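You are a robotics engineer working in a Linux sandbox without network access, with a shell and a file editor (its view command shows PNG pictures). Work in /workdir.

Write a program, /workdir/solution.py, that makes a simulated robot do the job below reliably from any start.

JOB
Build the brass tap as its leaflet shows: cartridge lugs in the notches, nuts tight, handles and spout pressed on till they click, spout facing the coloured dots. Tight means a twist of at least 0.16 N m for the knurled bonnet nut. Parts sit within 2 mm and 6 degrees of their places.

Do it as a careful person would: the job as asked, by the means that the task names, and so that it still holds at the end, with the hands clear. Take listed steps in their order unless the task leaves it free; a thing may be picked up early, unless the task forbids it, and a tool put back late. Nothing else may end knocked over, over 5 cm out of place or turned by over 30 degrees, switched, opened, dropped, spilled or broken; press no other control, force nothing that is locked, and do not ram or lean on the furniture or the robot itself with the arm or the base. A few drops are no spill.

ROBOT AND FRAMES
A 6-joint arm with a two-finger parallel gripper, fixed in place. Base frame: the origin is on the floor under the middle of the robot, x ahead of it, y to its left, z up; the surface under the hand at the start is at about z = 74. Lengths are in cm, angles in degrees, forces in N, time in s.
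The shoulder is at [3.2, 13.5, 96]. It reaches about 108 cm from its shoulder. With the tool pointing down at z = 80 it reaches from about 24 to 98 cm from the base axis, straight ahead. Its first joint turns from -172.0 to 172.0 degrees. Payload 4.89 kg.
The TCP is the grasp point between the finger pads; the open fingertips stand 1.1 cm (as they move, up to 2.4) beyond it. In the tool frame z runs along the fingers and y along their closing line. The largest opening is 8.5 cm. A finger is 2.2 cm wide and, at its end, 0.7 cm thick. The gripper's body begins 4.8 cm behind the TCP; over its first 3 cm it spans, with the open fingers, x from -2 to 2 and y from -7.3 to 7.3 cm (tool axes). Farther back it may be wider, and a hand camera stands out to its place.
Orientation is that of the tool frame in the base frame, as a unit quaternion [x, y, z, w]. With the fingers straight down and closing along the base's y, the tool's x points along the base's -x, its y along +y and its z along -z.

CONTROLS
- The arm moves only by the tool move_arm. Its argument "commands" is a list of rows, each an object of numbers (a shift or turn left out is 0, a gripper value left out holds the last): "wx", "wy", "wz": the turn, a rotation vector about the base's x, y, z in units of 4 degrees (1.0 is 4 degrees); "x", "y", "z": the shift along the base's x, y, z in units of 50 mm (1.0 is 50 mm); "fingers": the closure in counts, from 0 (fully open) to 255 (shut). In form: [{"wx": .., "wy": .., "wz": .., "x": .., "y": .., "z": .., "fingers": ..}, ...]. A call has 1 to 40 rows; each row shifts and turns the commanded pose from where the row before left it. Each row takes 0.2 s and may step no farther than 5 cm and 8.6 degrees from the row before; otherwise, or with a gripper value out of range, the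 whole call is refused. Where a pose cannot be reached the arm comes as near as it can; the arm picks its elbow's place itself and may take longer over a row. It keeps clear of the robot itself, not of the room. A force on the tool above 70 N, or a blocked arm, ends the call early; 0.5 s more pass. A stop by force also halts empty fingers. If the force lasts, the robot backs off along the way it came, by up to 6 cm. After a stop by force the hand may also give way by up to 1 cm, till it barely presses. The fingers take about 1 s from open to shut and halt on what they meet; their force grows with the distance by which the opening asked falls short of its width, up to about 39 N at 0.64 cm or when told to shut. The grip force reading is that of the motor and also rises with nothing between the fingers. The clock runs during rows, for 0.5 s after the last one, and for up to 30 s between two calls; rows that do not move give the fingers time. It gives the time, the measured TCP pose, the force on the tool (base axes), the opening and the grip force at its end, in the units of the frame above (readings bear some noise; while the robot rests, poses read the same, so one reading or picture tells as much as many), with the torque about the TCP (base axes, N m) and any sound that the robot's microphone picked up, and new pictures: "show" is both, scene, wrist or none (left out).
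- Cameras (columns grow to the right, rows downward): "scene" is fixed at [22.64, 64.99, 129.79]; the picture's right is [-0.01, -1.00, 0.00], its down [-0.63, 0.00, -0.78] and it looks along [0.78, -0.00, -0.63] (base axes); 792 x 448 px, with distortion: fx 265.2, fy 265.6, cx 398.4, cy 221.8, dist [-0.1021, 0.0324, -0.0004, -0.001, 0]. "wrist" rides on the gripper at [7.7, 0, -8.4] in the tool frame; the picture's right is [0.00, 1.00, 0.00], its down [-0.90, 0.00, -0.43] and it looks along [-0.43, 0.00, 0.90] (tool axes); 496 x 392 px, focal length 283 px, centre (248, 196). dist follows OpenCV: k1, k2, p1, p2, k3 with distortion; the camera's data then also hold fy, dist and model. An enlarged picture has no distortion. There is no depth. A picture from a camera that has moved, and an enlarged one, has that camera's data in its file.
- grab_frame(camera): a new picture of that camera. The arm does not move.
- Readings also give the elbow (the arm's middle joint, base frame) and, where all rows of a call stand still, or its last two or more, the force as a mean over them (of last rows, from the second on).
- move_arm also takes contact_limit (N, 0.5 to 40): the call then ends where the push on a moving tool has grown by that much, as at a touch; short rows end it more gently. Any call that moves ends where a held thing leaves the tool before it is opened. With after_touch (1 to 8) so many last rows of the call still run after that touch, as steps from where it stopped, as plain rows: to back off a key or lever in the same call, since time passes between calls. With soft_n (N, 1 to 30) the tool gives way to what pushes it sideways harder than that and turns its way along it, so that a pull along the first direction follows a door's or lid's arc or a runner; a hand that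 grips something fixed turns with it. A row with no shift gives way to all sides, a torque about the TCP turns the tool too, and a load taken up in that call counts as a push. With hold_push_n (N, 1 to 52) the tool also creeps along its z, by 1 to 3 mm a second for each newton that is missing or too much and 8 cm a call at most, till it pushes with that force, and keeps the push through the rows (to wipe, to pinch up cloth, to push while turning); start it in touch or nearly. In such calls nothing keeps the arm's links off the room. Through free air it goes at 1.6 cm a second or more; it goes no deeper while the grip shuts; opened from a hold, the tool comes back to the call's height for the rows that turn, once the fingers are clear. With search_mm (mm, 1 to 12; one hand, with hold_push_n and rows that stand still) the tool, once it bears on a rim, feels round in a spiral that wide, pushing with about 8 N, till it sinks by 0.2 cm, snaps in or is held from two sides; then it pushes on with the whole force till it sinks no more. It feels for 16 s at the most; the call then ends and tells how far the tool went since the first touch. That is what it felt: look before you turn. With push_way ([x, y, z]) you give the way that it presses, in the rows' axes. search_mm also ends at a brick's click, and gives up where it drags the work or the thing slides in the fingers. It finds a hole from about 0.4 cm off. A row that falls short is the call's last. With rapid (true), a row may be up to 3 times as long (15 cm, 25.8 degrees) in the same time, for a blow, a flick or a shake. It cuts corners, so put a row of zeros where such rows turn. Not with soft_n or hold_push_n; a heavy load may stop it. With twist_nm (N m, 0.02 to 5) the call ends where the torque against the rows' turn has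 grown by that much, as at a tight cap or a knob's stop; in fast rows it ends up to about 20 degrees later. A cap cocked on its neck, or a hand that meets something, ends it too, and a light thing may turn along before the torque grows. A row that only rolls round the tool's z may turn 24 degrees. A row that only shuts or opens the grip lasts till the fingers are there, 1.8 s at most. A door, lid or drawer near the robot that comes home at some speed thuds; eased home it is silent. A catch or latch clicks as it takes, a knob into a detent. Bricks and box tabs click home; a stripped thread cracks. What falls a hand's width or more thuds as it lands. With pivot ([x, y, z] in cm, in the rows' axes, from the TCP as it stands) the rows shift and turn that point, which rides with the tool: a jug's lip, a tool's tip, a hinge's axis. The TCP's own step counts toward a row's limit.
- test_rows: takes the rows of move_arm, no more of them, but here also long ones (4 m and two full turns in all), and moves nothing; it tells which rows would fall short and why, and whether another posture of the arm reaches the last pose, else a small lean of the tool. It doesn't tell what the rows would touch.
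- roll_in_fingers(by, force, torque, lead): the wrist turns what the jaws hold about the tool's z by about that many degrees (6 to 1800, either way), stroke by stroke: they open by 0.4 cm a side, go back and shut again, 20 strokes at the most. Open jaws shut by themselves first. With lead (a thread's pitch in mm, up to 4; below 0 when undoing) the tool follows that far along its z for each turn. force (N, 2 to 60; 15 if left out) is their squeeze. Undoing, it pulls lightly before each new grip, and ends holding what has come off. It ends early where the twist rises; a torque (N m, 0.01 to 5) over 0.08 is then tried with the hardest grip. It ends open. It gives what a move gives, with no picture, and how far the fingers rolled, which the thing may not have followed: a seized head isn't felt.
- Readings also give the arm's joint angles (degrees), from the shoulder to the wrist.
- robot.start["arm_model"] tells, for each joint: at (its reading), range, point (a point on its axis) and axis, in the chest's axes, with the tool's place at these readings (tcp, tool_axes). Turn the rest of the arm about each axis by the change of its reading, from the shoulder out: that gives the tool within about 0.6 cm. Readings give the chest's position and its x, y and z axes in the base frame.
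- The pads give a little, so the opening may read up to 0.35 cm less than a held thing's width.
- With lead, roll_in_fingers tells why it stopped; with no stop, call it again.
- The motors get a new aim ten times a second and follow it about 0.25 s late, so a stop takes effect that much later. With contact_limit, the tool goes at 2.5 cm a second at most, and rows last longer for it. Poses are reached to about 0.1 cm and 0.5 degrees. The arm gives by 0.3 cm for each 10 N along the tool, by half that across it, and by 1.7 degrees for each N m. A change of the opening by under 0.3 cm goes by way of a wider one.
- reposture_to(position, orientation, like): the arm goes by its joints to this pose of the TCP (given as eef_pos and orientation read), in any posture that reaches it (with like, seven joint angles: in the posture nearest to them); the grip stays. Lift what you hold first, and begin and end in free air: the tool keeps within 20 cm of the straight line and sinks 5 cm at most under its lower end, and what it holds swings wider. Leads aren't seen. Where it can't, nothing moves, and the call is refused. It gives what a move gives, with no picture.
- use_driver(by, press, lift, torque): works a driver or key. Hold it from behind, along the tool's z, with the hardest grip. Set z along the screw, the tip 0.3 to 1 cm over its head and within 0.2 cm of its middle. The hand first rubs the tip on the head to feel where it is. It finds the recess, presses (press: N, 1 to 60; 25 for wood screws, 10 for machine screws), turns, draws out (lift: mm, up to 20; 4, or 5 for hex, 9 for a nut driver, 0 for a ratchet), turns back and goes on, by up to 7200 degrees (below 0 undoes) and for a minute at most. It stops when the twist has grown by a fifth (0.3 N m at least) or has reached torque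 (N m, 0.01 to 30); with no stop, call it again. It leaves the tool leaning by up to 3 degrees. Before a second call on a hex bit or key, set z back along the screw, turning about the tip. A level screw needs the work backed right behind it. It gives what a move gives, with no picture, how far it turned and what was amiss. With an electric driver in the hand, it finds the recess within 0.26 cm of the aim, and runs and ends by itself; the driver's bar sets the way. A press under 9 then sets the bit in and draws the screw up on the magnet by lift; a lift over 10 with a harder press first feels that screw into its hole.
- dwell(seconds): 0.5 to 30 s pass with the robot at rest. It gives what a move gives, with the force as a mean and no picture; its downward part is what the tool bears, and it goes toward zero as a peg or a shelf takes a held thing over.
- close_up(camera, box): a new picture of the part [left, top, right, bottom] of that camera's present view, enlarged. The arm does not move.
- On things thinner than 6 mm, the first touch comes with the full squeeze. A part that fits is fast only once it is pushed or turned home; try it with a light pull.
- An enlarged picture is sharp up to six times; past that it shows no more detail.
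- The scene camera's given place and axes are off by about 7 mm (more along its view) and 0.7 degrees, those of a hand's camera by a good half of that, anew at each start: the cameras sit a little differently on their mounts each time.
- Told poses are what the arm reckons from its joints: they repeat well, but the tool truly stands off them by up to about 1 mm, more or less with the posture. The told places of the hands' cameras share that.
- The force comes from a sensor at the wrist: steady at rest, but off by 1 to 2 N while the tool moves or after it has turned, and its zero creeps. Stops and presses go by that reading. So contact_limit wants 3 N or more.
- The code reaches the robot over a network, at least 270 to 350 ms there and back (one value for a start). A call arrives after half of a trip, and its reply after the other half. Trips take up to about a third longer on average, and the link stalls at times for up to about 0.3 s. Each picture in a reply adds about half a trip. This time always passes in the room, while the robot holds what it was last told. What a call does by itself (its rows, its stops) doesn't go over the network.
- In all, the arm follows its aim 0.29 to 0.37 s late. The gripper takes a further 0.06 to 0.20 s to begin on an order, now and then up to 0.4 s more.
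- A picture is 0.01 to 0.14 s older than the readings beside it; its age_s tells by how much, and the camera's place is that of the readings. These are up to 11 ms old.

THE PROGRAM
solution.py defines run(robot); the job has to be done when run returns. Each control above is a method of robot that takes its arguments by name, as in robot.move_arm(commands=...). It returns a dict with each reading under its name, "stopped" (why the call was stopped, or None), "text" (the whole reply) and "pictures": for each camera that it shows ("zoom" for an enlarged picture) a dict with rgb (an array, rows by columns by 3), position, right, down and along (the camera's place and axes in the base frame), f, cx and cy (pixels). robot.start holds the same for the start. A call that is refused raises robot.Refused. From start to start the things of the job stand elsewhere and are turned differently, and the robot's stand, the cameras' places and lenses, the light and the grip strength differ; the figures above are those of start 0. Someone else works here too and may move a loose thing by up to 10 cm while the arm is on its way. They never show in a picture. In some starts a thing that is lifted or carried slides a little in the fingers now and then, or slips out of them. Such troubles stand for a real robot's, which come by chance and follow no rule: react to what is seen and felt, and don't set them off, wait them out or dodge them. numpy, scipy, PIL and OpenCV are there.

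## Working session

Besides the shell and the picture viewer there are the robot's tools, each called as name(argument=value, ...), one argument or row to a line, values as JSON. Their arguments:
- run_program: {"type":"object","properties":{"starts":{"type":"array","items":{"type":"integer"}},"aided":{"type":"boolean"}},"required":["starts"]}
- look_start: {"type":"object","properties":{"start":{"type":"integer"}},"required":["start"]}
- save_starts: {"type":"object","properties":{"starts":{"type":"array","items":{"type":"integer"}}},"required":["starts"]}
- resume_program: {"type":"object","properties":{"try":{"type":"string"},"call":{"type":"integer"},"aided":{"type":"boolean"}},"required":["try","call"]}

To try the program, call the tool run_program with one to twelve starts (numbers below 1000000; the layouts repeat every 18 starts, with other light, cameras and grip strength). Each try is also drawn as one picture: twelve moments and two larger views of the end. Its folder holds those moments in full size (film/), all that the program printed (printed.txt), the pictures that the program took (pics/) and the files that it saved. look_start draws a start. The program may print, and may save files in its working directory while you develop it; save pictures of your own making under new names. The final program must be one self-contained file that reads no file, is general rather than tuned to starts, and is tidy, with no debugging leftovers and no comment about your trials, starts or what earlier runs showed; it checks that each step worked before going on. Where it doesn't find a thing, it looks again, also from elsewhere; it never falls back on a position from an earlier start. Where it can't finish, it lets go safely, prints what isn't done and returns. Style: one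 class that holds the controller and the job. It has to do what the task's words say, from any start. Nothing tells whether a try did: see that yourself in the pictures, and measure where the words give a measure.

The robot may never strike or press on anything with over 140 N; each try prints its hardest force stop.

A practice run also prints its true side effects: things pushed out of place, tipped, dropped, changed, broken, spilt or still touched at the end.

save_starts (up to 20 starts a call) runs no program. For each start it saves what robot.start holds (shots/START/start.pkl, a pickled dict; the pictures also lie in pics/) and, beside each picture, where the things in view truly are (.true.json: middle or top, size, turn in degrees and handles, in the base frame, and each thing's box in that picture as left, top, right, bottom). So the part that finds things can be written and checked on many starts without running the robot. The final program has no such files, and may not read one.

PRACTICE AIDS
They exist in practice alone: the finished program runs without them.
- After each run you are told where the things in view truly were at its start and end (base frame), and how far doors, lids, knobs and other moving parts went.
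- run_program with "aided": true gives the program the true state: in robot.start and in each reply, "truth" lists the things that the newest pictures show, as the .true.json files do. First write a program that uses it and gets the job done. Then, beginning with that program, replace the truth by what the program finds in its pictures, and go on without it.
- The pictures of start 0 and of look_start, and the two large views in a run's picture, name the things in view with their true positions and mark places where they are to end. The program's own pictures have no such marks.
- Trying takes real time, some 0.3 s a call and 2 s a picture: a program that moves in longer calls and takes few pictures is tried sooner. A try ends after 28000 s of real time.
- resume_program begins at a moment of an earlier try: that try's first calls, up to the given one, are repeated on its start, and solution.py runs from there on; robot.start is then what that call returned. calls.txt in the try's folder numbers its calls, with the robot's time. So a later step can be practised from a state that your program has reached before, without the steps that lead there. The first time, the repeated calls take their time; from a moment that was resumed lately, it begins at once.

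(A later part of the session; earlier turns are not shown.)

View /workdir/runs/021_start1/film.png

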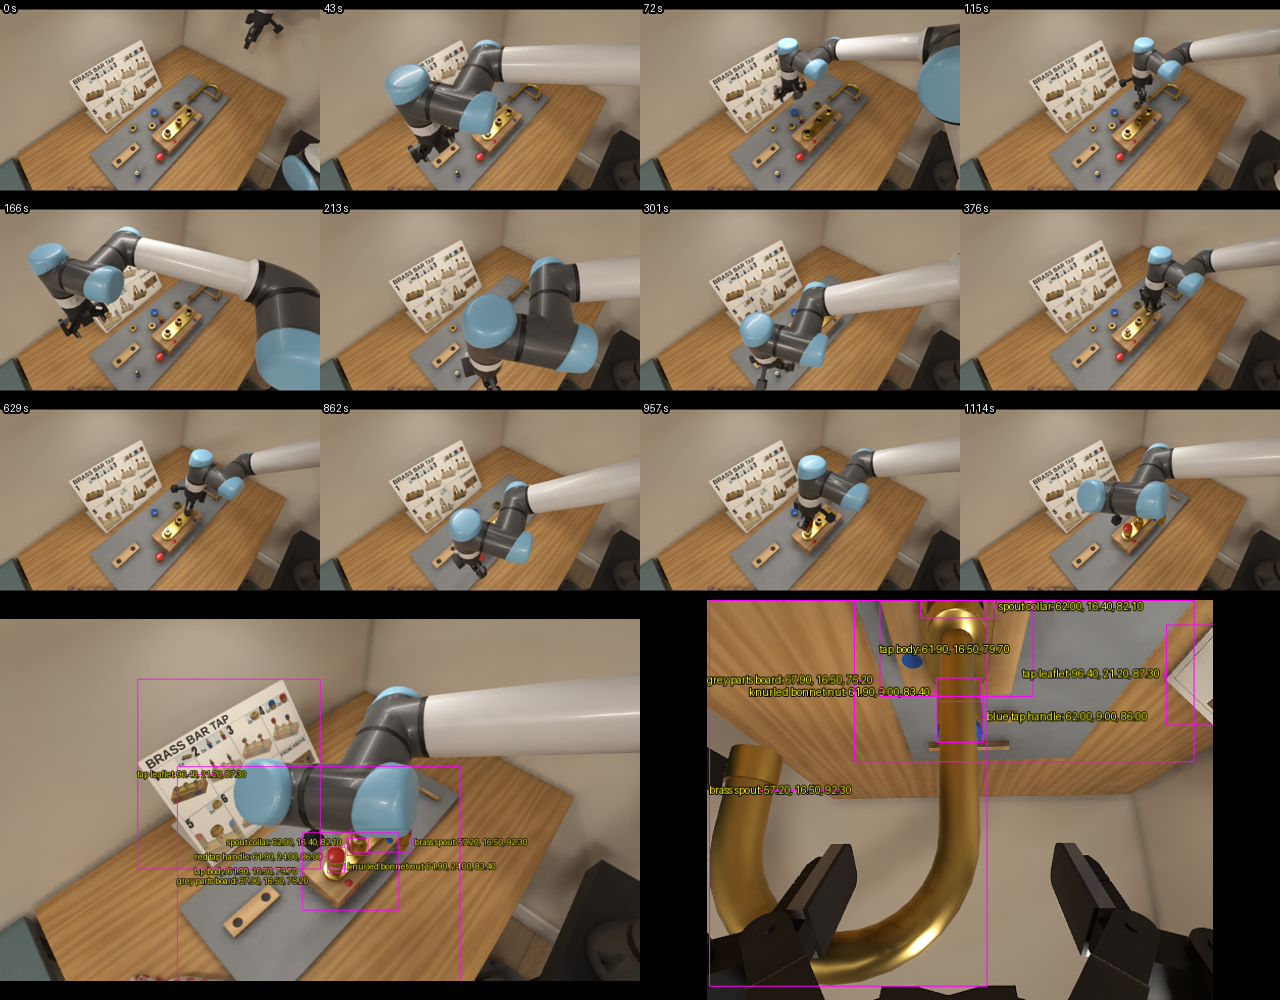

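```bash
cd /workdir; cut -c1-260 runs/021_start3/log.txt | grep -v "close_up\|grab_frame" | sed -n 55,330p
```

```text
  73 move_arm t135 {} 20 [45.72, 22.75, 84.85] F [-0.6, -0.2, -0.5] T [0.06, -0.05, 0.01] w 8.51 
IDENT [-10.4, 10.7, 2.5] 2 ('cartridge', 'red', 0.0)
INSPECT [66.9, 24.4, 76.4] 1.2
  75 move_arm t140 {} 2 [45.7, 22.76, 88.79] F [-1.1, -0.3, 0.0] T [0.08, -0.14, 0.01] w 8.51 
  76 move_arm t142 {} 7 [68.4, 22.13, 88.78] F [-0.4, -0.3, 0.2] T [0.07, -0.03, 0.02] w 8.51 
  77 move_arm t144 {} 1 [68.43, 22.13, 85.85] F [-0.5, -0.6, 0.6] T [0.12, -0.04, 0.02] w 8.51 
INSPECT [71.3, 23.6, 76.4] 1.2
  79 move_arm t146 {} 2 [72.77, 21.35, 85.82] F [-0.7, -0.4, 0.0] T [0.09, -0.05, 0.02] w 8.51 
SURVEY [(2, -26), (2, 0), (2, 28), (15, 30), (15, 3), (15, -24)]
  81 move_arm t150 {} 12 [58.87, -14.78, 98.43] F [-1.1, -0.6, -0.8] T [0.13, -0.07, 0.01] w 8.51 
  83 move_arm t154 {} 9 [58.65, 11.6, 98.43] F [-1.5, -1.6, -0.7] T [0.31, -0.15, 0.05] w 8.51 
  85 move_arm t157 {} 8 [58.59, 39.39, 98.38] F [-2.0, -1.7, -1.4] T [0.32, -0.21, 0.03] w 8.51 
  87 move_arm t159 {} 4 [71.61, 41.32, 98.46] F [-2.0, -1.4, -1.1] T [0.26, -0.21, 0.05] w 8.51 
  89 move_arm t162 {} 8 [71.6, 14.49, 98.46] F [-2.1, -1.5, -0.2] T [0.28, -0.19, 0.03] w 8.51 
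  91 move_arm t167 {} 17 [72.09, -12.85, 98.51] F [-0.3, 0.5, -0.3] T [-0.05, -0.03, 0.02] w 8.51 
INSPECT [68.1, 21.2, 76.4] 1.2
  93 move_arm t172 {} 11 [70.88, 21.07, 85.82] F [0.5, 0.6, 0.2] T [-0.09, 0.06, 0.0] w 8.51 
INSPECT [69.7, 19.2, 76.4] 1.2
  95 move_arm t174 {} 1 [72.47, 19.09, 85.81] F [-0.2, 0.9, -0.4] T [-0.13, -0.02, 0.01] w 8.51 
INSPECT [67.3, 18.8, 76.4] 1.2
  97 move_arm t175 {} 1 [70.02, 18.59, 85.79] F [1.0, 0.4, -0.3] T [-0.05, 0.14, 0.0] w 8.51 
INSPECT [70.5, 21.6, 76.4] 1.2
  99 move_arm t177 {} 2 [73.27, 21.57, 85.82] F [0.6, 0.1, 0.2] T [-0.03, 0.07, -0.01] w 8.51 
INSPECT [68.5, 23.6, 76.4] 1.2
  101 move_arm t179 {} 1 [71.25, 23.64, 85.77] F [0.5, 0.0, -0.3] T [0.02, 0.06, 0.0] w 8.51 
INSPECT [65.7, 21.2, 76.4] 1.2
  103 move_arm t182 {} 2 [68.41, 21.08, 85.81] F [0.4, 1.0, 0.1] T [-0.12, 0.05, 0.0] w 8.51 
INSPECT [68.9, 16.8, 76.4] 1.2
  105 move_arm t184 {} 2 [71.73, 16.54, 85.88] F [0.7, 0.1, -0.2] T [-0.01, 0.1, 0.0] w 8.51 
INSPECT [70.9, 24.0, 76.4] 1.2
  107 move_arm t186 {} 3 [73.59, 24.07, 85.8] F [0.8, 0.5, -0.1] T [-0.07, 0.1, 0.0] w 8.51 
INSPECT [66.5, 16.4, 76.4] 1.2
  109 move_arm t188 {} 3 [69.31, 16.15, 85.8] F [0.6, 0.1, 0.3] T [0.0, 0.08, 0.02] w 8.51 
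INSPECT [64.9, 18.8, 76.4] 1.2
  111 move_arm t190 {} 1 [70.71, 18.97, 86.37] F [0.1, 0.4, 0.8] T [-0.05, 0.02, 0.0] w 8.51 
INSPECT [72.1, 19.6, 76.4] 1.2
  113 move_arm t193 {} 2 [74.88, 19.46, 85.81] F [-0.4, 0.7, 0.0] T [-0.1, -0.07, 0.0] w 8.51 
  115 move_arm t195 {} 4 [67.14, 19.46, 85.93] F [0.4, 1.9, -0.7] T [-0.16, -0.06, -0.15] w 8.51 
IDENT [11.3, 9.5, 1.5] 2 ('handle', 'red', 0.0)
FIT_PART cartridge red
PICK_UP cartridge
  117 move_arm t200 {} 1 [67.15, 19.46, 88.9] F [0.6, 1.5, -1.5] T [-0.09, -0.09, -0.13] w 8.51 
  118 move_arm t203 {} 9 [46.5, 22.56, 88.91] F [-1.1, -0.1, -1.0] T [0.07, -0.12, 0.02] w 8.51 
  119 move_arm t205 {} 2 [46.52, 22.68, 85.31] F [-0.5, -1.0, -0.1] T [0.19, -0.04, 0.03] w 8.51 
  120 move_arm t206 {} 1 [46.51, 22.68, 85.32] F [-0.8, -0.9, -0.4] T [0.18, -0.07, 0.04] w 6.53 
  122 move_arm t208 {} 1 [46.51, 22.68, 85.32] F [-0.8, -1.0, -0.4] T [0.2, -0.06, 0.03] w 3.52 
  123 move_arm t210 {} 1 [46.46, 22.54, 83.85] F [-1.0, -0.1, 0.1] T [0.06, -0.11, 0.03] w 3.52 
  124 move_arm t213 {'contact_limit': 6} 11 [46.53, 22.65, 79.35] F [0.6, -0.6, -0.7] T [0.09, 0.08, -0.01] w 3.52 
  125 move_arm t214 {} 1 [46.53, 22.66, 79.36] F [0.5, 0.0, 0.0] T [0.02, 0.05, -0.02] w 1.47 
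WITHDRAW
  126 move_arm t216 {} 3 [46.52, 22.66, 81.83] F [0.5, -0.4, -1.2] T [0.05, 0.08, -0.03] w 1.47 
  127 move_arm t217 {} 3 [46.51, 22.74, 87.74] F [0.1, -0.7, -1.0] T [0.09, 0.01, -0.01] w 1.47 
HAND cartridge True [18.45, 0.97, 0.69] shift [-0.06, 0.0, 0.02] turn [0.3, 0.1, 2.2] vs truth ([-0.06, 0.06, 0.04], 0, -56.0, -56.7)
LOWER_ONTO_TAP cartridge red
  129 move_arm t223 {} 20 [57.14, 18.88, 91.48] F [2.4, 1.9, 0.4] T [-0.36, 0.24, -0.06] w 1.47 
HAND cartridge True [17.06, 0.97, 0.48] shift [-0.0, 0.0, 0.03] turn [-0.1, 0.2, -0.2] vs truth ([-0.04, 0.12, -0.02], 0, 91.0, 90.3)
  131 move_arm t225 {} 3 [56.97, 19.03, 89.71] F [3.1, 2.3, 0.1] T [-0.4, 0.32, -0.04] w 1.47 
KEYS {'stopped in row 9': "the force on the tool changed by as much as was asked; the commanded pose now lies on the row's line, as far along as the tool got"}
  132 move_arm t228 {'contact_limit': 5} 27 [56.94, 19.02, 88.84] F [-0.4, -0.5, 0.2] T [0.02, 0.01, -0.01] w 1.47 ["stopped in row 9: the force on the tool changed by as much as was asked; the commanded pose now lies on the row's line, as far along as the too
FEEL_FOR_HOLE
KEYS {'the tool went since the first touch': [-0.11, -0.1, 0.02], 'stopped in row 10': 'it sank and bears again, or is held from two sides; the commanded pose is now the measured one'}
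  133 move_arm t236 {'hold_push_n': 11, 'search_mm': 4, 'push_way': [0, 0, -1]} 10 [56.87, 18.93, 86.48] F [0.5, 0.8, -0.2] T [0.05, 0.05, 0.0] w 1.47 ['the tool went since the first touch: [-0.11, -0.1, 0.02]', 'stopped in row 10: it sank and bears again, or 
LEVEL 7.13 off [-0.13, 7.59]
DROP_LUGS cartridge
LEVEL 7.13 off [-0.13, 7.59]
LET_GO cartridge
  134 move_arm t238 {} 1 [56.86, 18.93, 86.48] F [0.5, 0.0, -0.2] T [0.01, 0.07, -0.01] w 3.07 
WITHDRAW 6.0
  135 move_arm t239 {} 3 [56.83, 18.91, 88.98] F [0.2, 0.0, -0.2] T [0.02, 0.02, -0.02] w 3.07 
  136 move_arm t240 {} 2 [56.85, 18.93, 92.44] F [-0.5, -0.5, -0.4] T [0.08, -0.06, -0.03] w 3.07 
CHECK_SEAT cartridge red
  137 move_arm t242 {} 1 [56.87, 18.93, 92.44] F [-0.4, -0.1, -0.3] T [0.02, -0.05, -0.03] w 8.51 
  138 move_arm t245 {} 8 [55.91, 18.26, 91.36] F [-0.3, -0.2, -0.5] T [0.09, -0.06, 0.0] w 8.51 
  140 move_arm t248 {} 9 [57.34, 19.29, 91.59] F [0.1, -0.3, 0.0] T [0.03, 0.01, -0.02] w 8.51 
SEAT cartridge [-0.03, 0.07, -0.01] tilt 0.2 yaw 0.9 [26.21, 0.89, 0.75] {'name': 'red valve cartridge', 'centre': [56.9, 19.0, 83.9], 'size': [2.6, 2.0, 5.6], 'yaw': 91.0, 'tilt': 0, 'foot_top_z': [81.1, 86.7]}
FIT_PART cartridge blue
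PICK_UP cartridge
  142 move_arm t254 {} 15 [52.57, 46.98, 86.5] F [-1.9, -2.2, -0.9] T [0.4, -0.18, 0.04] w 8.51 
  143 move_arm t255 {} 1 [52.57, 46.96, 86.5] F [-1.8, -2.3, -0.4] T [0.38, -0.19, 0.01] w 6.53 
  145 move_arm t258 {} 1 [52.57, 46.96, 86.5] F [-1.8, -2.2, -0.3] T [0.37, -0.2, 0.01] w 3.44 
  146 move_arm t259 {} 1 [52.57, 46.87, 84.99] F [-2.2, -1.5, -0.7] T [0.26, -0.25, 0.04] w 3.44 
  147 move_arm t262 {'contact_limit': 6} 10 [52.59, 46.91, 80.47] F [-0.3, -0.7, 0.3] T [0.1, -0.02, 0.0] w 3.44 
  148 move_arm t264 {} 1 [52.6, 46.91, 80.49] F [-0.1, -0.4, 0.6] T [0.1, -0.02, -0.01] w 1.47 
WITHDRAW
  149 move_arm t265 {} 3 [52.56, 46.9, 83.04] F [0.7, -0.8, -0.3] T [0.12, 0.11, -0.01] w 1.47 
  150 move_arm t266 {} 2 [52.62, 46.89, 87.66] F [-0.6, -0.4, -0.9] T [0.07, -0.08, 0.0] w 1.47 
HAND cartridge True [17.17, 0.98, 0.48] shift [-0.06, -0.02, 0.01] turn [0.7, 0.2, -0.7] vs truth ([0.05, 0.1, -0.02], 1, 166.0, -14.1)
LOWER_ONTO_TAP cartridge blue
  152 move_arm t268 {} 2 [52.6, 46.9, 94.57] F [0.3, -0.3, -0.7] T [0.06, 0.04, -0.02] w 1.47 
  153 move_arm t272 {} 13 [57.0, 4.09, 94.55] F [-1.4, -1.1, -1.3] T [0.2, -0.15, 0.03] w 1.47 
  154 move_arm t273 {} 1 [57.06, 4.13, 91.55] F [-1.1, -1.0, -0.6] T [0.19, -0.11, 0.02] w 1.47 
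HAND cartridge True [17.55, 0.97, 0.54] shift [-0.0, 0.0, 0.03] turn [-0.1, 0.2, -0.1] vs truth ([-0.03, -0.01, -0.04], 1, 90.0, -89.5)
  156 move_arm t275 {} 3 [56.94, 4.03, 89.67] F [-1.1, -1.6, -0.1] T [0.26, -0.1, 0.04] w 1.47 
  157 move_arm t278 {'contact_limit': 5} 26 [56.95, 4.02, 88.76] F [0.4, 0.4, -1.3] T [-0.06, 0.06, -0.01] w 1.47 ["stopped in row 10: the force on the tool changed by as much as was asked; the commanded pose now lies on the row's line, as far along as the too
FEEL_FOR_HOLE
  158 move_arm t286 {'hold_push_n': 11, 'search_mm': 4, 'push_way': [0, 0, -1]} 10 [56.91, 3.84, 86.38] F [0.4, 1.7, 0.0] T [0.01, 0.13, -0.02] w 1.47 ['the tool went since the first touch: [-0.05, -0.13, 0.02]', 'stopped in row 10: it sank and bears again, or
LEVEL 7.05 off [-0.08, -7.66]
DROP_LUGS cartridge
LEVEL 7.05 off [-0.08, -7.66]
LET_GO cartridge
  159 move_arm t288 {} 1 [56.91, 3.84, 86.38] F [0.9, 0.2, -0.1] T [-0.02, 0.14, -0.01] w 3.07 
WITHDRAW 6.0
  160 move_arm t289 {} 3 [56.89, 3.86, 88.87] F [-0.5, 0.4, -0.4] T [-0.04, -0.07, -0.03] w 3.07 
  161 move_arm t291 {} 2 [56.85, 3.77, 92.36] F [0.5, 0.7, -1.3] T [-0.09, 0.06, -0.01] w 3.07 
CHECK_SEAT cartridge blue
  162 move_arm t293 {} 1 [56.85, 3.77, 92.34] F [0.9, 0.5, -1.2] T [-0.07, 0.11, -0.01] w 8.51 
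  163 move_arm t296 {} 11 [55.59, 3.5, 91.38] F [1.8, 2.3, -0.7] T [-0.34, 0.13, -0.12] w 8.51 
  165 move_arm t300 {} 13 [57.37, 4.13, 91.49] F [3.6, 3.1, 0.3] T [-0.53, 0.39, -0.06] w 8.51 
SEAT cartridge [-0.4, 0.33, 0.01] tilt 6.2 yaw -179.5 [14.17, 0.69, 0.13] {'name': 'blue valve cartridge', 'centre': [56.9, 4.0, 83.9], 'size': [2.6, 2.0, 5.6], 'yaw': 90.0, 'tilt': 0, 'foot_top_z': [81.1, 86.7]}
FIT_PART nut red
PICK_UP nut
  167 move_arm t305 {} 10 [71.78, 33.74, 83.96] F [2.3, 1.4, 0.4] T [-0.28, 0.26, -0.05] w 8.51 
  168 move_arm t306 {} 1 [71.78, 33.69, 83.99] F [1.7, 1.8, 0.6] T [-0.34, 0.16, -0.06] w 6.53 
  170 move_arm t308 {} 1 [71.78, 33.69, 83.98] F [2.0, 1.9, 0.4] T [-0.34, 0.2, -0.05] w 5.63 
  171 move_arm t309 {} 1 [71.81, 33.62, 82.35] F [2.0, 1.6, 0.3] T [-0.29, 0.19, -0.04] w 5.63 
  172 move_arm t312 {'contact_limit': 6} 11 [71.83, 33.62, 77.82] F [0.3, 0.2, 0.2] T [-0.04, 0.04, 0.0] w 5.63 
  173 move_arm t314 {} 1 [71.82, 33.62, 77.85] F [0.1, 0.6, 0.7] T [-0.1, 0.04, -0.01] w 3.52 
WITHDRAW
  174 move_arm t316 {} 3 [71.79, 33.61, 80.32] F [0.3, 0.2, -1.5] T [-0.03, 0.05, -0.01] w 3.52 
  175 move_arm t317 {} 2 [71.85, 33.64, 84.94] F [0.6, 0.2, -0.9] T [-0.04, 0.09, -0.02] w 3.52 
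HAND nut True [24.88, 0.84, 0.76] shift [-0.04, 0.02, 0.03] turn [-0.1, 0.3, -0.0] vs truth ([-0.06, 0.1, 0.0], 0, 145.0, 72.0)
LOWER_ONTO_TAP nut red
  177 move_arm t320 {} 7 [56.98, 19.06, 91.9] F [0.2, 0.6, -1.1] T [-0.09, 0.04, -0.02] w 3.52 
HAND nut True [29.74, 0.93, 0.87] shift [-0.01, 0.01, 0.01] turn [-0.2, -0.2, -0.0] vs truth ([-0.0, 0.09, 0.07], 1, 133.0, 60.3)
  179 move_arm t322 {} 3 [57.03, 18.95, 89.96] F [-0.4, 0.7, -0.4] T [-0.08, -0.05, 0.0] w 3.52 
KEYS {'stopped in row 32': "the force on the tool changed by as much as was asked; the commanded pose now lies on the row's line, as far along as the tool got"}
  180 move_arm t330 {'contact_limit': 5} 37 [57.01, 19.02, 85.71] F [0.1, -0.3, 0.0] T [0.12, 0.14, 0.0] w 3.52 ["stopped in row 32: the force on the tool changed by as much as was asked; the commanded pose now lies on the row's line, as far along as the tool 
LEVEL 9.06 off [0.01, 7.52]
SCREW_DOWN nut
  181 move_arm t331 {} 1 [57.02, 18.91, 85.72] F [0.4, -0.4, -0.1] T [0.06, 0.07, 0.0] w 4.67 
  182 move_arm t332 {} 1 [57.0, 19.01, 86.32] F [0.5, 0.2, -1.0] T [-0.02, 0.07, -0.02] w 4.67 
  183 move_arm t333 {} 1 [57.15, 19.05, 85.73] F [-0.1, 0.1, 0.2] T [-0.02, -0.02, 0.0] w 4.64 
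KEYS {'strokes': 7, 'fingers rolled': 1050.0}
  184 roll_in_fingers t401 {'by': 1440, 'force': 20, 'torque': 0.25, 'lead': 1.5} 0 [56.97, 19.0, 85.5] F [-1.8, -2.1, -0.9] T [0.37, -0.16, 0.02] w 5.36 ['fingers rolled: 1050.0']
  185 roll_in_fingers t424 {'by': 1440, 'force': 20, 'torque': 0.25, 'lead': 1.5} 0 [56.95, 19.0, 85.54] F [0.3, 0.3, -0.7] T [-0.04, 0.04, -0.01] w 5.31 ['fingers rolled: 9.0', 'stopped: the twist at the wrist rose to the torque asked for']
WITHDRAW 6.0
  186 move_arm t425 {} 3 [56.93, 19.0, 88.02] F [0.1, -0.4, -0.4] T [0.05, 0.02, -0.03] w 5.31 
  187 move_arm t427 {} 2 [57.0, 18.99, 91.54] F [0.1, -0.1, -0.5] T [0.0, 0.02, -0.02] w 5.31 
CHECK_SEAT nut red
  188 move_arm t428 {} 1 [57.0, 18.99, 91.52] F [0.1, -0.1, -0.6] T [0.01, 0.01, -0.03] w 8.51 
  189 move_arm t430 {} 3 [55.75, 18.09, 90.08] F [0.3, 1.0, -1.1] T [-0.08, -0.02, -0.05] w 8.51 
  191 move_arm t434 {} 13 [57.4, 19.25, 90.18] F [1.4, 0.6, -0.3] T [-0.14, 0.15, -0.05] w 8.51 
SEAT nut [-0.09, 0.01, 0.04] tilt 0.8 yaw 0.0 [53.45, 0.8, 0.95] {'name': 'knurled bonnet nut', 'centre': [56.9, 19.0, 83.4], 'size': [3.5, 3.5, 1.6], 'yaw': 136.0, 'tilt': 0, 'foot_top_z': [82.6, 84.2]}
FIT_PART nut blue
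PICK_UP nut
  193 move_arm t440 {} 15 [68.25, 4.01, 90.23] F [-1.0, -0.5, -0.4] T [0.05, -0.12, 0.0] w 8.51 
  194 move_arm t441 {} 2 [68.25, 3.92, 83.98] F [-0.6, -0.5, -0.3] T [0.07, -0.06, 0.02] w 8.51 
  195 move_arm t442 {} 1 [68.25, 3.93, 84.01] F [-0.6, 0.1, -0.5] T [-0.02, -0.06, 0.01] w 6.53 
  197 move_arm t444 {} 1 [68.25, 3.93, 84.01] F [-0.4, -0.3, -0.5] T [0.04, -0.05, 0.01] w 5.63 
  198 move_arm t446 {} 1 [68.29, 3.95, 82.25] F [-0.2, -0.8, -0.1] T [0.11, -0.01, 0.0] w 5.63 
  199 move_arm t449 {'contact_limit': 6} 10 [68.35, 3.85, 77.88] F [-0.7, -0.2, 0.4] T [0.03, -0.1, -0.01] w 5.63 
  200 move_arm t450 {} 1 [68.36, 3.85, 77.9] F [-0.2, -0.1, 0.4] T [0.04, -0.04, 0.0] w 3.47 
WITHDRAW
  201 move_arm t452 {} 3 [68.31, 3.87, 80.39] F [-0.1, 0.3, -1.2] T [-0.04, -0.03, -0.01] w 3.47 
  202 move_arm t453 {} 2 [68.29, 3.89, 85.01] F [0.4, 0.4, -1.5] T [-0.06, 0.06, 0.0] w 3.47 
HAND nut True [26.36, 0.88, 0.76] shift [0.04, 0.02, 0.06] turn [0.1, 0.7, -0.0] vs truth ([-0.05, 0.1, 0.02], 0, -130.0, -72.3)
LOWER_ONTO_TAP nut blue
  204 move_arm t455 {} 2 [68.34, 3.88, 91.92] F [0.0, 0.3, -1.1] T [-0.04, 0.02, 0.01] w 3.47 
  205 move_arm t457 {} 4 [57.04, 3.94, 91.84] F [-0.6, 0.3, -0.9] T [-0.03, -0.07, -0.01] w 3.47 
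HAND nut True [26.43, 0.86, 0.82] shift [-0.02, -0.0, 0.02] turn [0.1, -0.3, -0.0] vs truth ([0.04, 0.1, 0.06], 1, -132.0, -74.4)
  207 move_arm t459 {} 3 [57.06, 3.98, 90.0] F [-0.6, 0.3, -0.7] T [-0.05, -0.08, 0.0] w 3.47 
  208 move_arm t466 {'contact_limit': 5} 37 [57.06, 3.95, 85.76] F [-0.7, -0.4, 0.1] T [0.02, 0.03, 0.0] w 3.47 ["stopped in row 32: the force on the tool changed by as much as was asked; the commanded pose now lies on the row's line, as far along as the tool 
LEVEL 9.05 off [-0.02, -7.52]
SCREW_DOWN nut
  209 move_arm t468 {} 1 [57.06, 3.96, 85.76] F [0.0, -0.4, 0.3] T [0.05, -0.01, 0.01] w 4.64 
  210 move_arm t469 {} 1 [57.04, 4.03, 86.38] F [0.6, -0.8, -0.2] T [0.12, 0.07, -0.01] w 4.64 
  211 move_arm t470 {} 1 [57.19, 3.93, 85.73] F [0.2, -0.6, 0.4] T [0.1, 0.01, 0.0] w 4.64 
  212 roll_in_fingers t538 {'by': 1440, 'force': 20, 'torque': 0.25, 'lead': 1.5} 0 [56.91, 4.02, 85.47] F [-1.5, -2.3, -0.7] T [0.39, -0.12, 0.03] w 5.25 ['fingers rolled: 1050.0']
  213 roll_in_fingers t562 {'by': 1440, 'force': 20, 'torque': 0.25, 'lead': 1.5} 0 [56.95, 3.99, 85.55] F [1.3, 0.9, 0.3] T [-0.15, 0.15, -0.02] w 5.25 ['fingers rolled: 29.0', 'stopped: the twist at the wrist rose to the torque asked for']
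WITHDRAW 6.0
  214 move_arm t563 {} 3 [56.93, 4.05, 88.03] F [0.9, 1.1, 0.1] T [-0.18, 0.11, -0.03] w 5.25 
  215 move_arm t565 {} 2 [56.91, 3.9, 91.54] F [2.0, 1.0, -0.1] T [-0.15, 0.27, -0.03] w 5.25 
CHECK_SEAT nut blue
  216 move_arm t566 {} 1 [56.91, 3.9, 91.57] F [1.7, 0.7, -0.3] T [-0.12, 0.23, -0.03] w 8.51 
  217 move_arm t568 {} 4 [55.8, 3.69, 90.17] F [1.3, 0.6, -0.3] T [-0.06, 0.11, -0.05] w 8.51 
  219 move_arm t572 {} 9 [57.46, 4.29, 90.18] F [2.0, 1.1, 0.0] T [-0.21, 0.22, -0.04] w 8.51 
SEAT nut [-0.1, -0.01, 0.05] tilt 0.7 yaw -0.0 [52.3, 0.79, 0.92] {'name': 'knurled bonnet nut', 'centre': [56.9, 4.0, 83.4], 'size': [3.5, 3.5, 1.6], 'yaw': -138.0, 'tilt': 0, 'foot_top_z': [82.6, 84.2]}
FIT_PART handle red
PICK_UP handle
  221 move_arm t576 {} 9 [68.74, 21.07, 84.29] F [1.0, -0.3, 0.1] T [0.03, 0.13, -0.02] w 8.51 
  222 move_arm t577 {} 1 [68.76, 21.08, 84.21] F [1.1, 0.0, 0.1] T [-0.01, 0.15, -0.01] w 6.53 
  224 move_arm t579 {} 1 [68.76, 21.08, 84.21] F [1.0, 0.0, 0.0] T [-0.01, 0.13, -0.02] w 5.73 
  225 move_arm t580 {} 1 [68.75, 21.06, 82.77] F [1.1, 0.9, 0.2] T [-0.13, 0.16, -0.01] w 5.73 
  226 move_arm t584 {'contact_limit': 6} 11 [68.76, 21.07, 78.2] F [-0.8, -1.1, -0.2] T [0.16, -0.1, 0.0] w 5.73 
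  227 move_arm t585 {} 1 [68.76, 21.03, 78.21] F [-0.6, 0.3, 0.0] T [0.1, -0.13, 0.0] w 3.65 
WITHDRAW
  228 move_arm t587 {} 3 [68.83, 21.02, 80.71] F [-1.0, -0.5, -1.4] T [0.07, -0.16, -0.01] w 3.65 
  229 move_arm t588 {} 2 [68.71, 21.01, 85.47] F [-0.8, -0.6, -1.6] T [0.08, -0.13, -0.03] w 3.65 
HAND handle True [28.61, 0.87, 0.73] shift [-0.05, 0.01, 0.02] turn [0.4, 0.4, -0.1] vs truth ([0.05, 0.12, -0.06], 0, 115.0, 0.2)
LOWER_ONTO_TAP handle red
  231 move_arm t590 {} 2 [68.7, 21.01, 92.32] F [-0.7, -1.8, -1.9] T [0.25, -0.09, -0.02] w 3.65 
  232 move_arm t592 {} 4 [56.99, 19.0, 92.27] F [-0.6, -0.8, -0.4] T [0.13, -0.07, 0.0] w 3.65 
HAND handle True [30.35, 0.87, 0.84] shift [-0.0, -0.0, 0.02] turn [0.1, 0.2, -0.0] vs truth ([0.05, 0.13, -0.05], 0, 115.0, 0.2)
  234 move_arm t594 {} 3 [56.99, 18.95, 90.35] F [-0.5, -1.0, -0.6] T [0.13, -0.07, -0.01] w 3.65 
KEYS {'heard': 'snap', 'stopped in row 24': "the force on the tool changed by as much as was asked; the commanded pose now lies on the row's line, as far along as the tool got"}
  235 move_arm t600 {'contact_limit': 5} 24 [57.0, 18.94, 87.49] F [-1.2, 0.1, -1.1] T [-0.04, 0.06, 0.01] w 3.65 ['heard: snap', "stopped in row 24: the force on the tool changed by as much as was asked; the commanded pose now lies on the row's line, as far a
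LEVEL 10.4 off [0.02, 7.47]
KEYS {'stopped in row 6': "the force on the tool changed by as much as was asked; the commanded pose now lies on the row's line, as far along as the tool got"}
  236 move_arm t602 {'contact_limit': 6} 10 [56.98, 18.94, 87.48] F [-0.3, 0.0, 0.5] T [0.0, 0.01, 0.0] w 3.65 ["stopped in row 6: the force on the tool changed by as much as was asked; the commanded pose now lies on the row's line, as far along as the tool go
LET_GO handle
  237 move_arm t603 {} 1 [56.98, 18.94, 87.48] F [0.0, 0.0, 0.3] T [0.02, 0.0, 0.0] w 5.41 
WITHDRAW 6.0
  238 move_arm t605 {} 3 [57.0, 18.96, 89.93] F [0.3, 0.4, -0.4] T [-0.05, 0.04, 0.0] w 5.41 
  239 move_arm t606 {} 2 [57.01, 18.95, 93.53] F [-0.2, 0.4, -0.8] T [-0.04, -0.05, -0.02] w 5.41 
CHECK_SEAT handle red
  240 move_arm t608 {} 1 [57.01, 18.95, 93.51] F [-0.3, 0.0, -0.6] T [0.0, -0.05, -0.01] w 8.51 
  241 move_arm t610 {} 3 [55.75, 18.07, 92.93] F [0.1, 0.5, -1.2] T [0.0, -0.04, -0.02] w 8.51 
  243 move_arm t614 {} 13 [57.3, 19.37, 93.05] F [1.7, 1.3, 0.4] T [-0.21, 0.17, -0.02] w 8.51 
SEAT handle [-0.03, -0.03, 0.01] tilt 0.7 yaw 0.0 [65.07, 0.9, 0.83] {'name': 'red tap handle', 'centre': [57.0, 19.0, 86.0], 'size': [3.7, 3.7, 3.1], 'yaw': 115.0, 'tilt': 0, 'foot_top_z': [84.4, 87.5]}
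FIT_PART handle blue
PICK_UP handle
  245 move_arm t618 {} 11 [82.85, 44.01, 83.99] F [-0.1, 0.7, -0.8] T [-0.09, -0.02, -0.01] w 8.51 
  246 move_arm t620 {} 1 [82.84, 43.99, 83.98] F [0.0, 0.3, -0.8] T [-0.04, -0.01, 0.0] w 6.53 
  248 move_arm t622 {} 1 [82.84, 43.99, 83.98] F [0.3, 0.2, -0.8] T [-0.03, 0.03, 0.0] w 5.73 
  249 move_arm t623 {} 2 [82.85, 43.97, 81.54] F [-0.2, 0.7, -0.4] T [-0.09, -0.04, 0.0] w 5.73 
  250 move_arm t626 {'contact_limit': 6} 11 [82.88, 43.97, 77.02] F [0.1, 0.0, -0.1] T [0.0, 0.0, -0.01] w 5.73 
  251 move_arm t628 {} 1 [82.86, 43.96, 77.1] F [0.5, -0.1, 0.5] T [-0.03, 0.01, 0.0] w 3.6 
WITHDRAW
  252 move_arm t630 {} 3 [82.83, 43.96, 79.58] F [0.1, -0.2, -0.6] T [0.01, 0.01, -0.02] w 3.6 
  253 move_arm t631 {} 3 [82.88, 43.94, 85.44] F [0.5, -0.6, -2.1] T [0.09, 0.06, -0.01] w 3.6 
HAND handle True [27.78, 0.86, 0.74] shift [-0.02, 0.02, 0.06] turn [0.1, 0.4, -0.0] vs truth ([-0.05, 0.15, -0.0], 0, -117.0, 71.9)
LOWER_ONTO_TAP handle blue
  255 move_arm t635 {} 14 [57.1, 4.0, 92.22] F [0.2, -1.0, -1.3] T [0.13, 0.03, 0.0] w 3.6 
HAND handle True [29.49, 0.85, 0.87] shift [-0.02, -0.01, 0.03] turn [0.3, -0.1, -0.1] vs truth ([0.04, 0.13, -0.01], 0, -143.0, 45.4)
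  257 move_arm t638 {} 3 [57.05, 3.93, 90.47] F [-0.1, -1.0, -0.6] T [0.16, -0.01, 0.01] w 3.6 
  258 move_arm t643 {'contact_limit': 5} 24 [57.02, 3.95, 87.56] F [-0.4, -0.3, -0.6] T [0.02, 0.04, 0.02] w 3.6 ['heard: snap', "stopped in row 24: the force on the tool changed by as much as was asked; the commanded pose now lies on the row's line, as far al
LEVEL 10.44 off [-0.01, -7.54]
KEYS {'stopped in row 7': "the force on the tool changed by as much as was asked; the commanded pose now lies on the row's line, as far along as the tool got"}
  259 move_arm t646 {'contact_limit': 6} 10 [57.02, 4.0, 87.56] F [-0.2, -0.4, 0.8] T [-0.03, -0.03, -0.02] w 3.6 ["stopped in row 7: the force on the tool changed by as much as was asked; the commanded pose now lies on the row's line, as far along as the tool
LET_GO handle
  260 move_arm t647 {} 1 [57.02, 4.0, 87.56] F [0.1, -0.1, 0.3] T [0.01, 0.01, -0.02] w 5.31 
WITHDRAW 6.0
  261 move_arm t649 {} 3 [57.05, 3.98, 90.04] F [0.3, -0.1, 0.0] T [0.0, 0.03, -0.02] w 5.31 
  262 move_arm t650 {} 2 [56.99, 3.99, 93.54] F [-0.5, 0.6, 0.2] T [-0.08, -0.06, -0.03] w 5.31 
CHECK_SEAT handle blue
  263 move_arm t652 {} 1 [56.99, 4.0, 93.52] F [-0.4, 0.3, 0.0] T [-0.04, -0.06, -0.02] w 8.51 
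  264 move_arm t653 {} 3 [55.65, 3.49, 92.92] F [0.6, 0.9, -0.3] T [-0.09, 0.04, -0.08] w 8.51 
  266 move_arm t657 {} 13 [57.42, 4.15, 93.05] F [1.2, 1.3, 1.7] T [-0.25, 0.13, -0.04] w 8.51 
SEAT handle [-0.04, 0.03, 0.01] tilt 0.1 yaw 45.2 [60.17, 0.87, 0.75] {'name': 'blue tap handle', 'centre': [57.0, 4.0, 86.0], 'size': [3.7, 3.7, 3.1], 'yaw': -143.0, 'tilt': 0, 'foot_top_z': [84.4, 87.5]}
FIT_PART collar None
PICK_UP collar
  268 move_arm t662 {} 13 [74.62, -9.89, 83.8] F [-0.3, 0.6, 0.2] T [-0.11, -0.03, -0.01] w 8.51 
  269 move_arm t664 {} 1 [74.6, -9.89, 83.8] F [-0.3, 1.0, 0.6] T [-0.14, -0.03, -0.01] w 6.64 
  271 move_arm t666 {} 1 [74.6, -9.89, 83.8] F [-0.1, 1.0, 0.7] T [-0.15, -0.01, -0.01] w 6.64 
  272 move_arm t667 {} 1 [74.62, -9.92, 82.12] F [-0.3, 0.4, 0.0] T [-0.07, -0.04, -0.02] w 6.64 
  273 move_arm t670 {'contact_limit': 6} 11 [74.61, -9.88, 77.62] F [0.0, -0.5, 0.8] T [0.08, 0.01, 0.0] w 6.64 
  274 move_arm t672 {} 1 [74.61, -9.89, 77.64] F [0.0, -0.4, 0.9] T [0.06, 0.01, 0.0] w 4.61 
WITHDRAW
  275 move_arm t674 {} 3 [74.61, -9.9, 80.08] F [0.1, -0.1, -0.3] T [0.03, 0.0, -0.01] w 4.61 
  276 move_arm t675 {} 2 [74.55, -9.86, 84.84] F [0.1, -0.4, -0.6] T [0.07, 0.01, 0.0] w 4.61 
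HAND collar True [29.94, 0.81, 0.85] shift [-0.03, 0.03, 0.02] turn [-0.2, -0.0, -0.0] vs truth ([-0.03, 0.05, 0.06], 0, -29.0, 0.1)
LOWER_ONTO_TAP collar None
  278 move_arm t677 {} 3 [74.58, -9.85, 92.24] F [-0.1, -0.3, -0.5] T [0.06, -0.01, 0.0] w 4.61 
  279 move_arm t680 {} 8 [57.07, 11.49, 92.26] F [-0.1, -0.9, -0.2] T [0.16, 0.01, 0.0] w 4.61 
  280 move_arm t681 {} 1 [56.98, 11.5, 89.24] F [-0.1, -0.5, -0.7] T [0.1, 0.0, 0.01] w 4.61 
HAND collar True [31.89, 0.82, 0.93] shift [-0.01, -0.0, 0.01] turn [-0.1, -0.1, -0.0] vs truth ([0.04, -0.0, 0.03], 0, -59.0, -29.9)
  282 move_arm t683 {} 3 [57.04, 11.49, 87.33] F [-0.8, -0.6, -0.1] T [0.1, -0.09, 0.02] w 4.61 
KEYS {'stopped in row 30': "the force on the tool changed by as much as was asked; the commanded pose now lies on the row's line, as far along as the tool got"}
  283 move_arm t690 {'contact_limit': 5} 30 [57.03, 11.47, 83.53] F [0.4, -0.2, 0.0] T [0.04, 0.08, -0.01] w 4.61 ["stopped in row 30: the force on the tool changed by as much as was asked; the commanded pose now lies on the row's line, as far along as the too
LEVEL 7.07 off [0.02, -0.04]
LET_GO collar
  284 move_arm t692 {} 1 [57.03, 11.47, 83.54] F [0.2, -0.3, -0.3] T [0.04, 0.05, -0.01] w 6.24 
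WITHDRAW 6.0
  285 move_arm t693 {} 3 [57.04, 11.46, 86.02] F [-0.1, -0.1, -0.5] T [0.0, 0.0, -0.02] w 6.24 
  286 move_arm t694 {} 2 [57.05, 11.49, 89.53] F [0.4, 0.1, -0.6] T [-0.01, 0.06, -0.01] w 6.24 
CHECK_SEAT collar None
  287 move_arm t696 {} 1 [57.06, 11.49, 89.53] F [0.6, 0.1, -1.1] T [-0.02, 0.08, -0.02] w 8.51 
  288 move_arm t698 {} 3 [56.89, 11.12, 89.11] F [0.1, 0.0, -0.6] T [0.02, 0.04, 0.0] w 8.51 
  290 move_arm t700 {} 6 [53.92, 10.3, 88.14] F [0.7, 1.3, -1.1] T [-0.09, -0.03, -0.13] w 8.51 
SEAT collar [-0.01, 0.02, -0.05] tilt 0.6 yaw -30.0 [45.43, 0.62, 0.85] {'name': 'spout collar', 'centre': [57.0, 11.5, 82.1], 'size': [4.4, 4.4, 2.1], 'yaw': -59.0, 'tilt': 0, 'foot_top_z': [81.1, 83.2]}
FIT_PART spout None
PICK_UP spout
  292 move_arm t703 {} 1 [53.9, 10.28, 91.13] F [1.3, 0.7, -1.7] T [-0.01, 0.0, -0.08] w 8.51 
  293 move_arm t706 {} 12 [63.45, -22.56, 91.09] F [-1.9, -1.1, 1.4] T [-0.01, -0.03, -0.16] w 8.51 
  294 move_arm t707 {} 2 [63.59, -22.31, 84.49] F [-1.6, -1.7, 1.5] T [0.04, -0.02, -0.12] w 8.51 
  295 move_arm t709 {} 1 [63.58, -22.31, 84.51] F [-1.8, -1.3, 1.9] T [-0.04, -0.04, -0.15] w 6.53 
```

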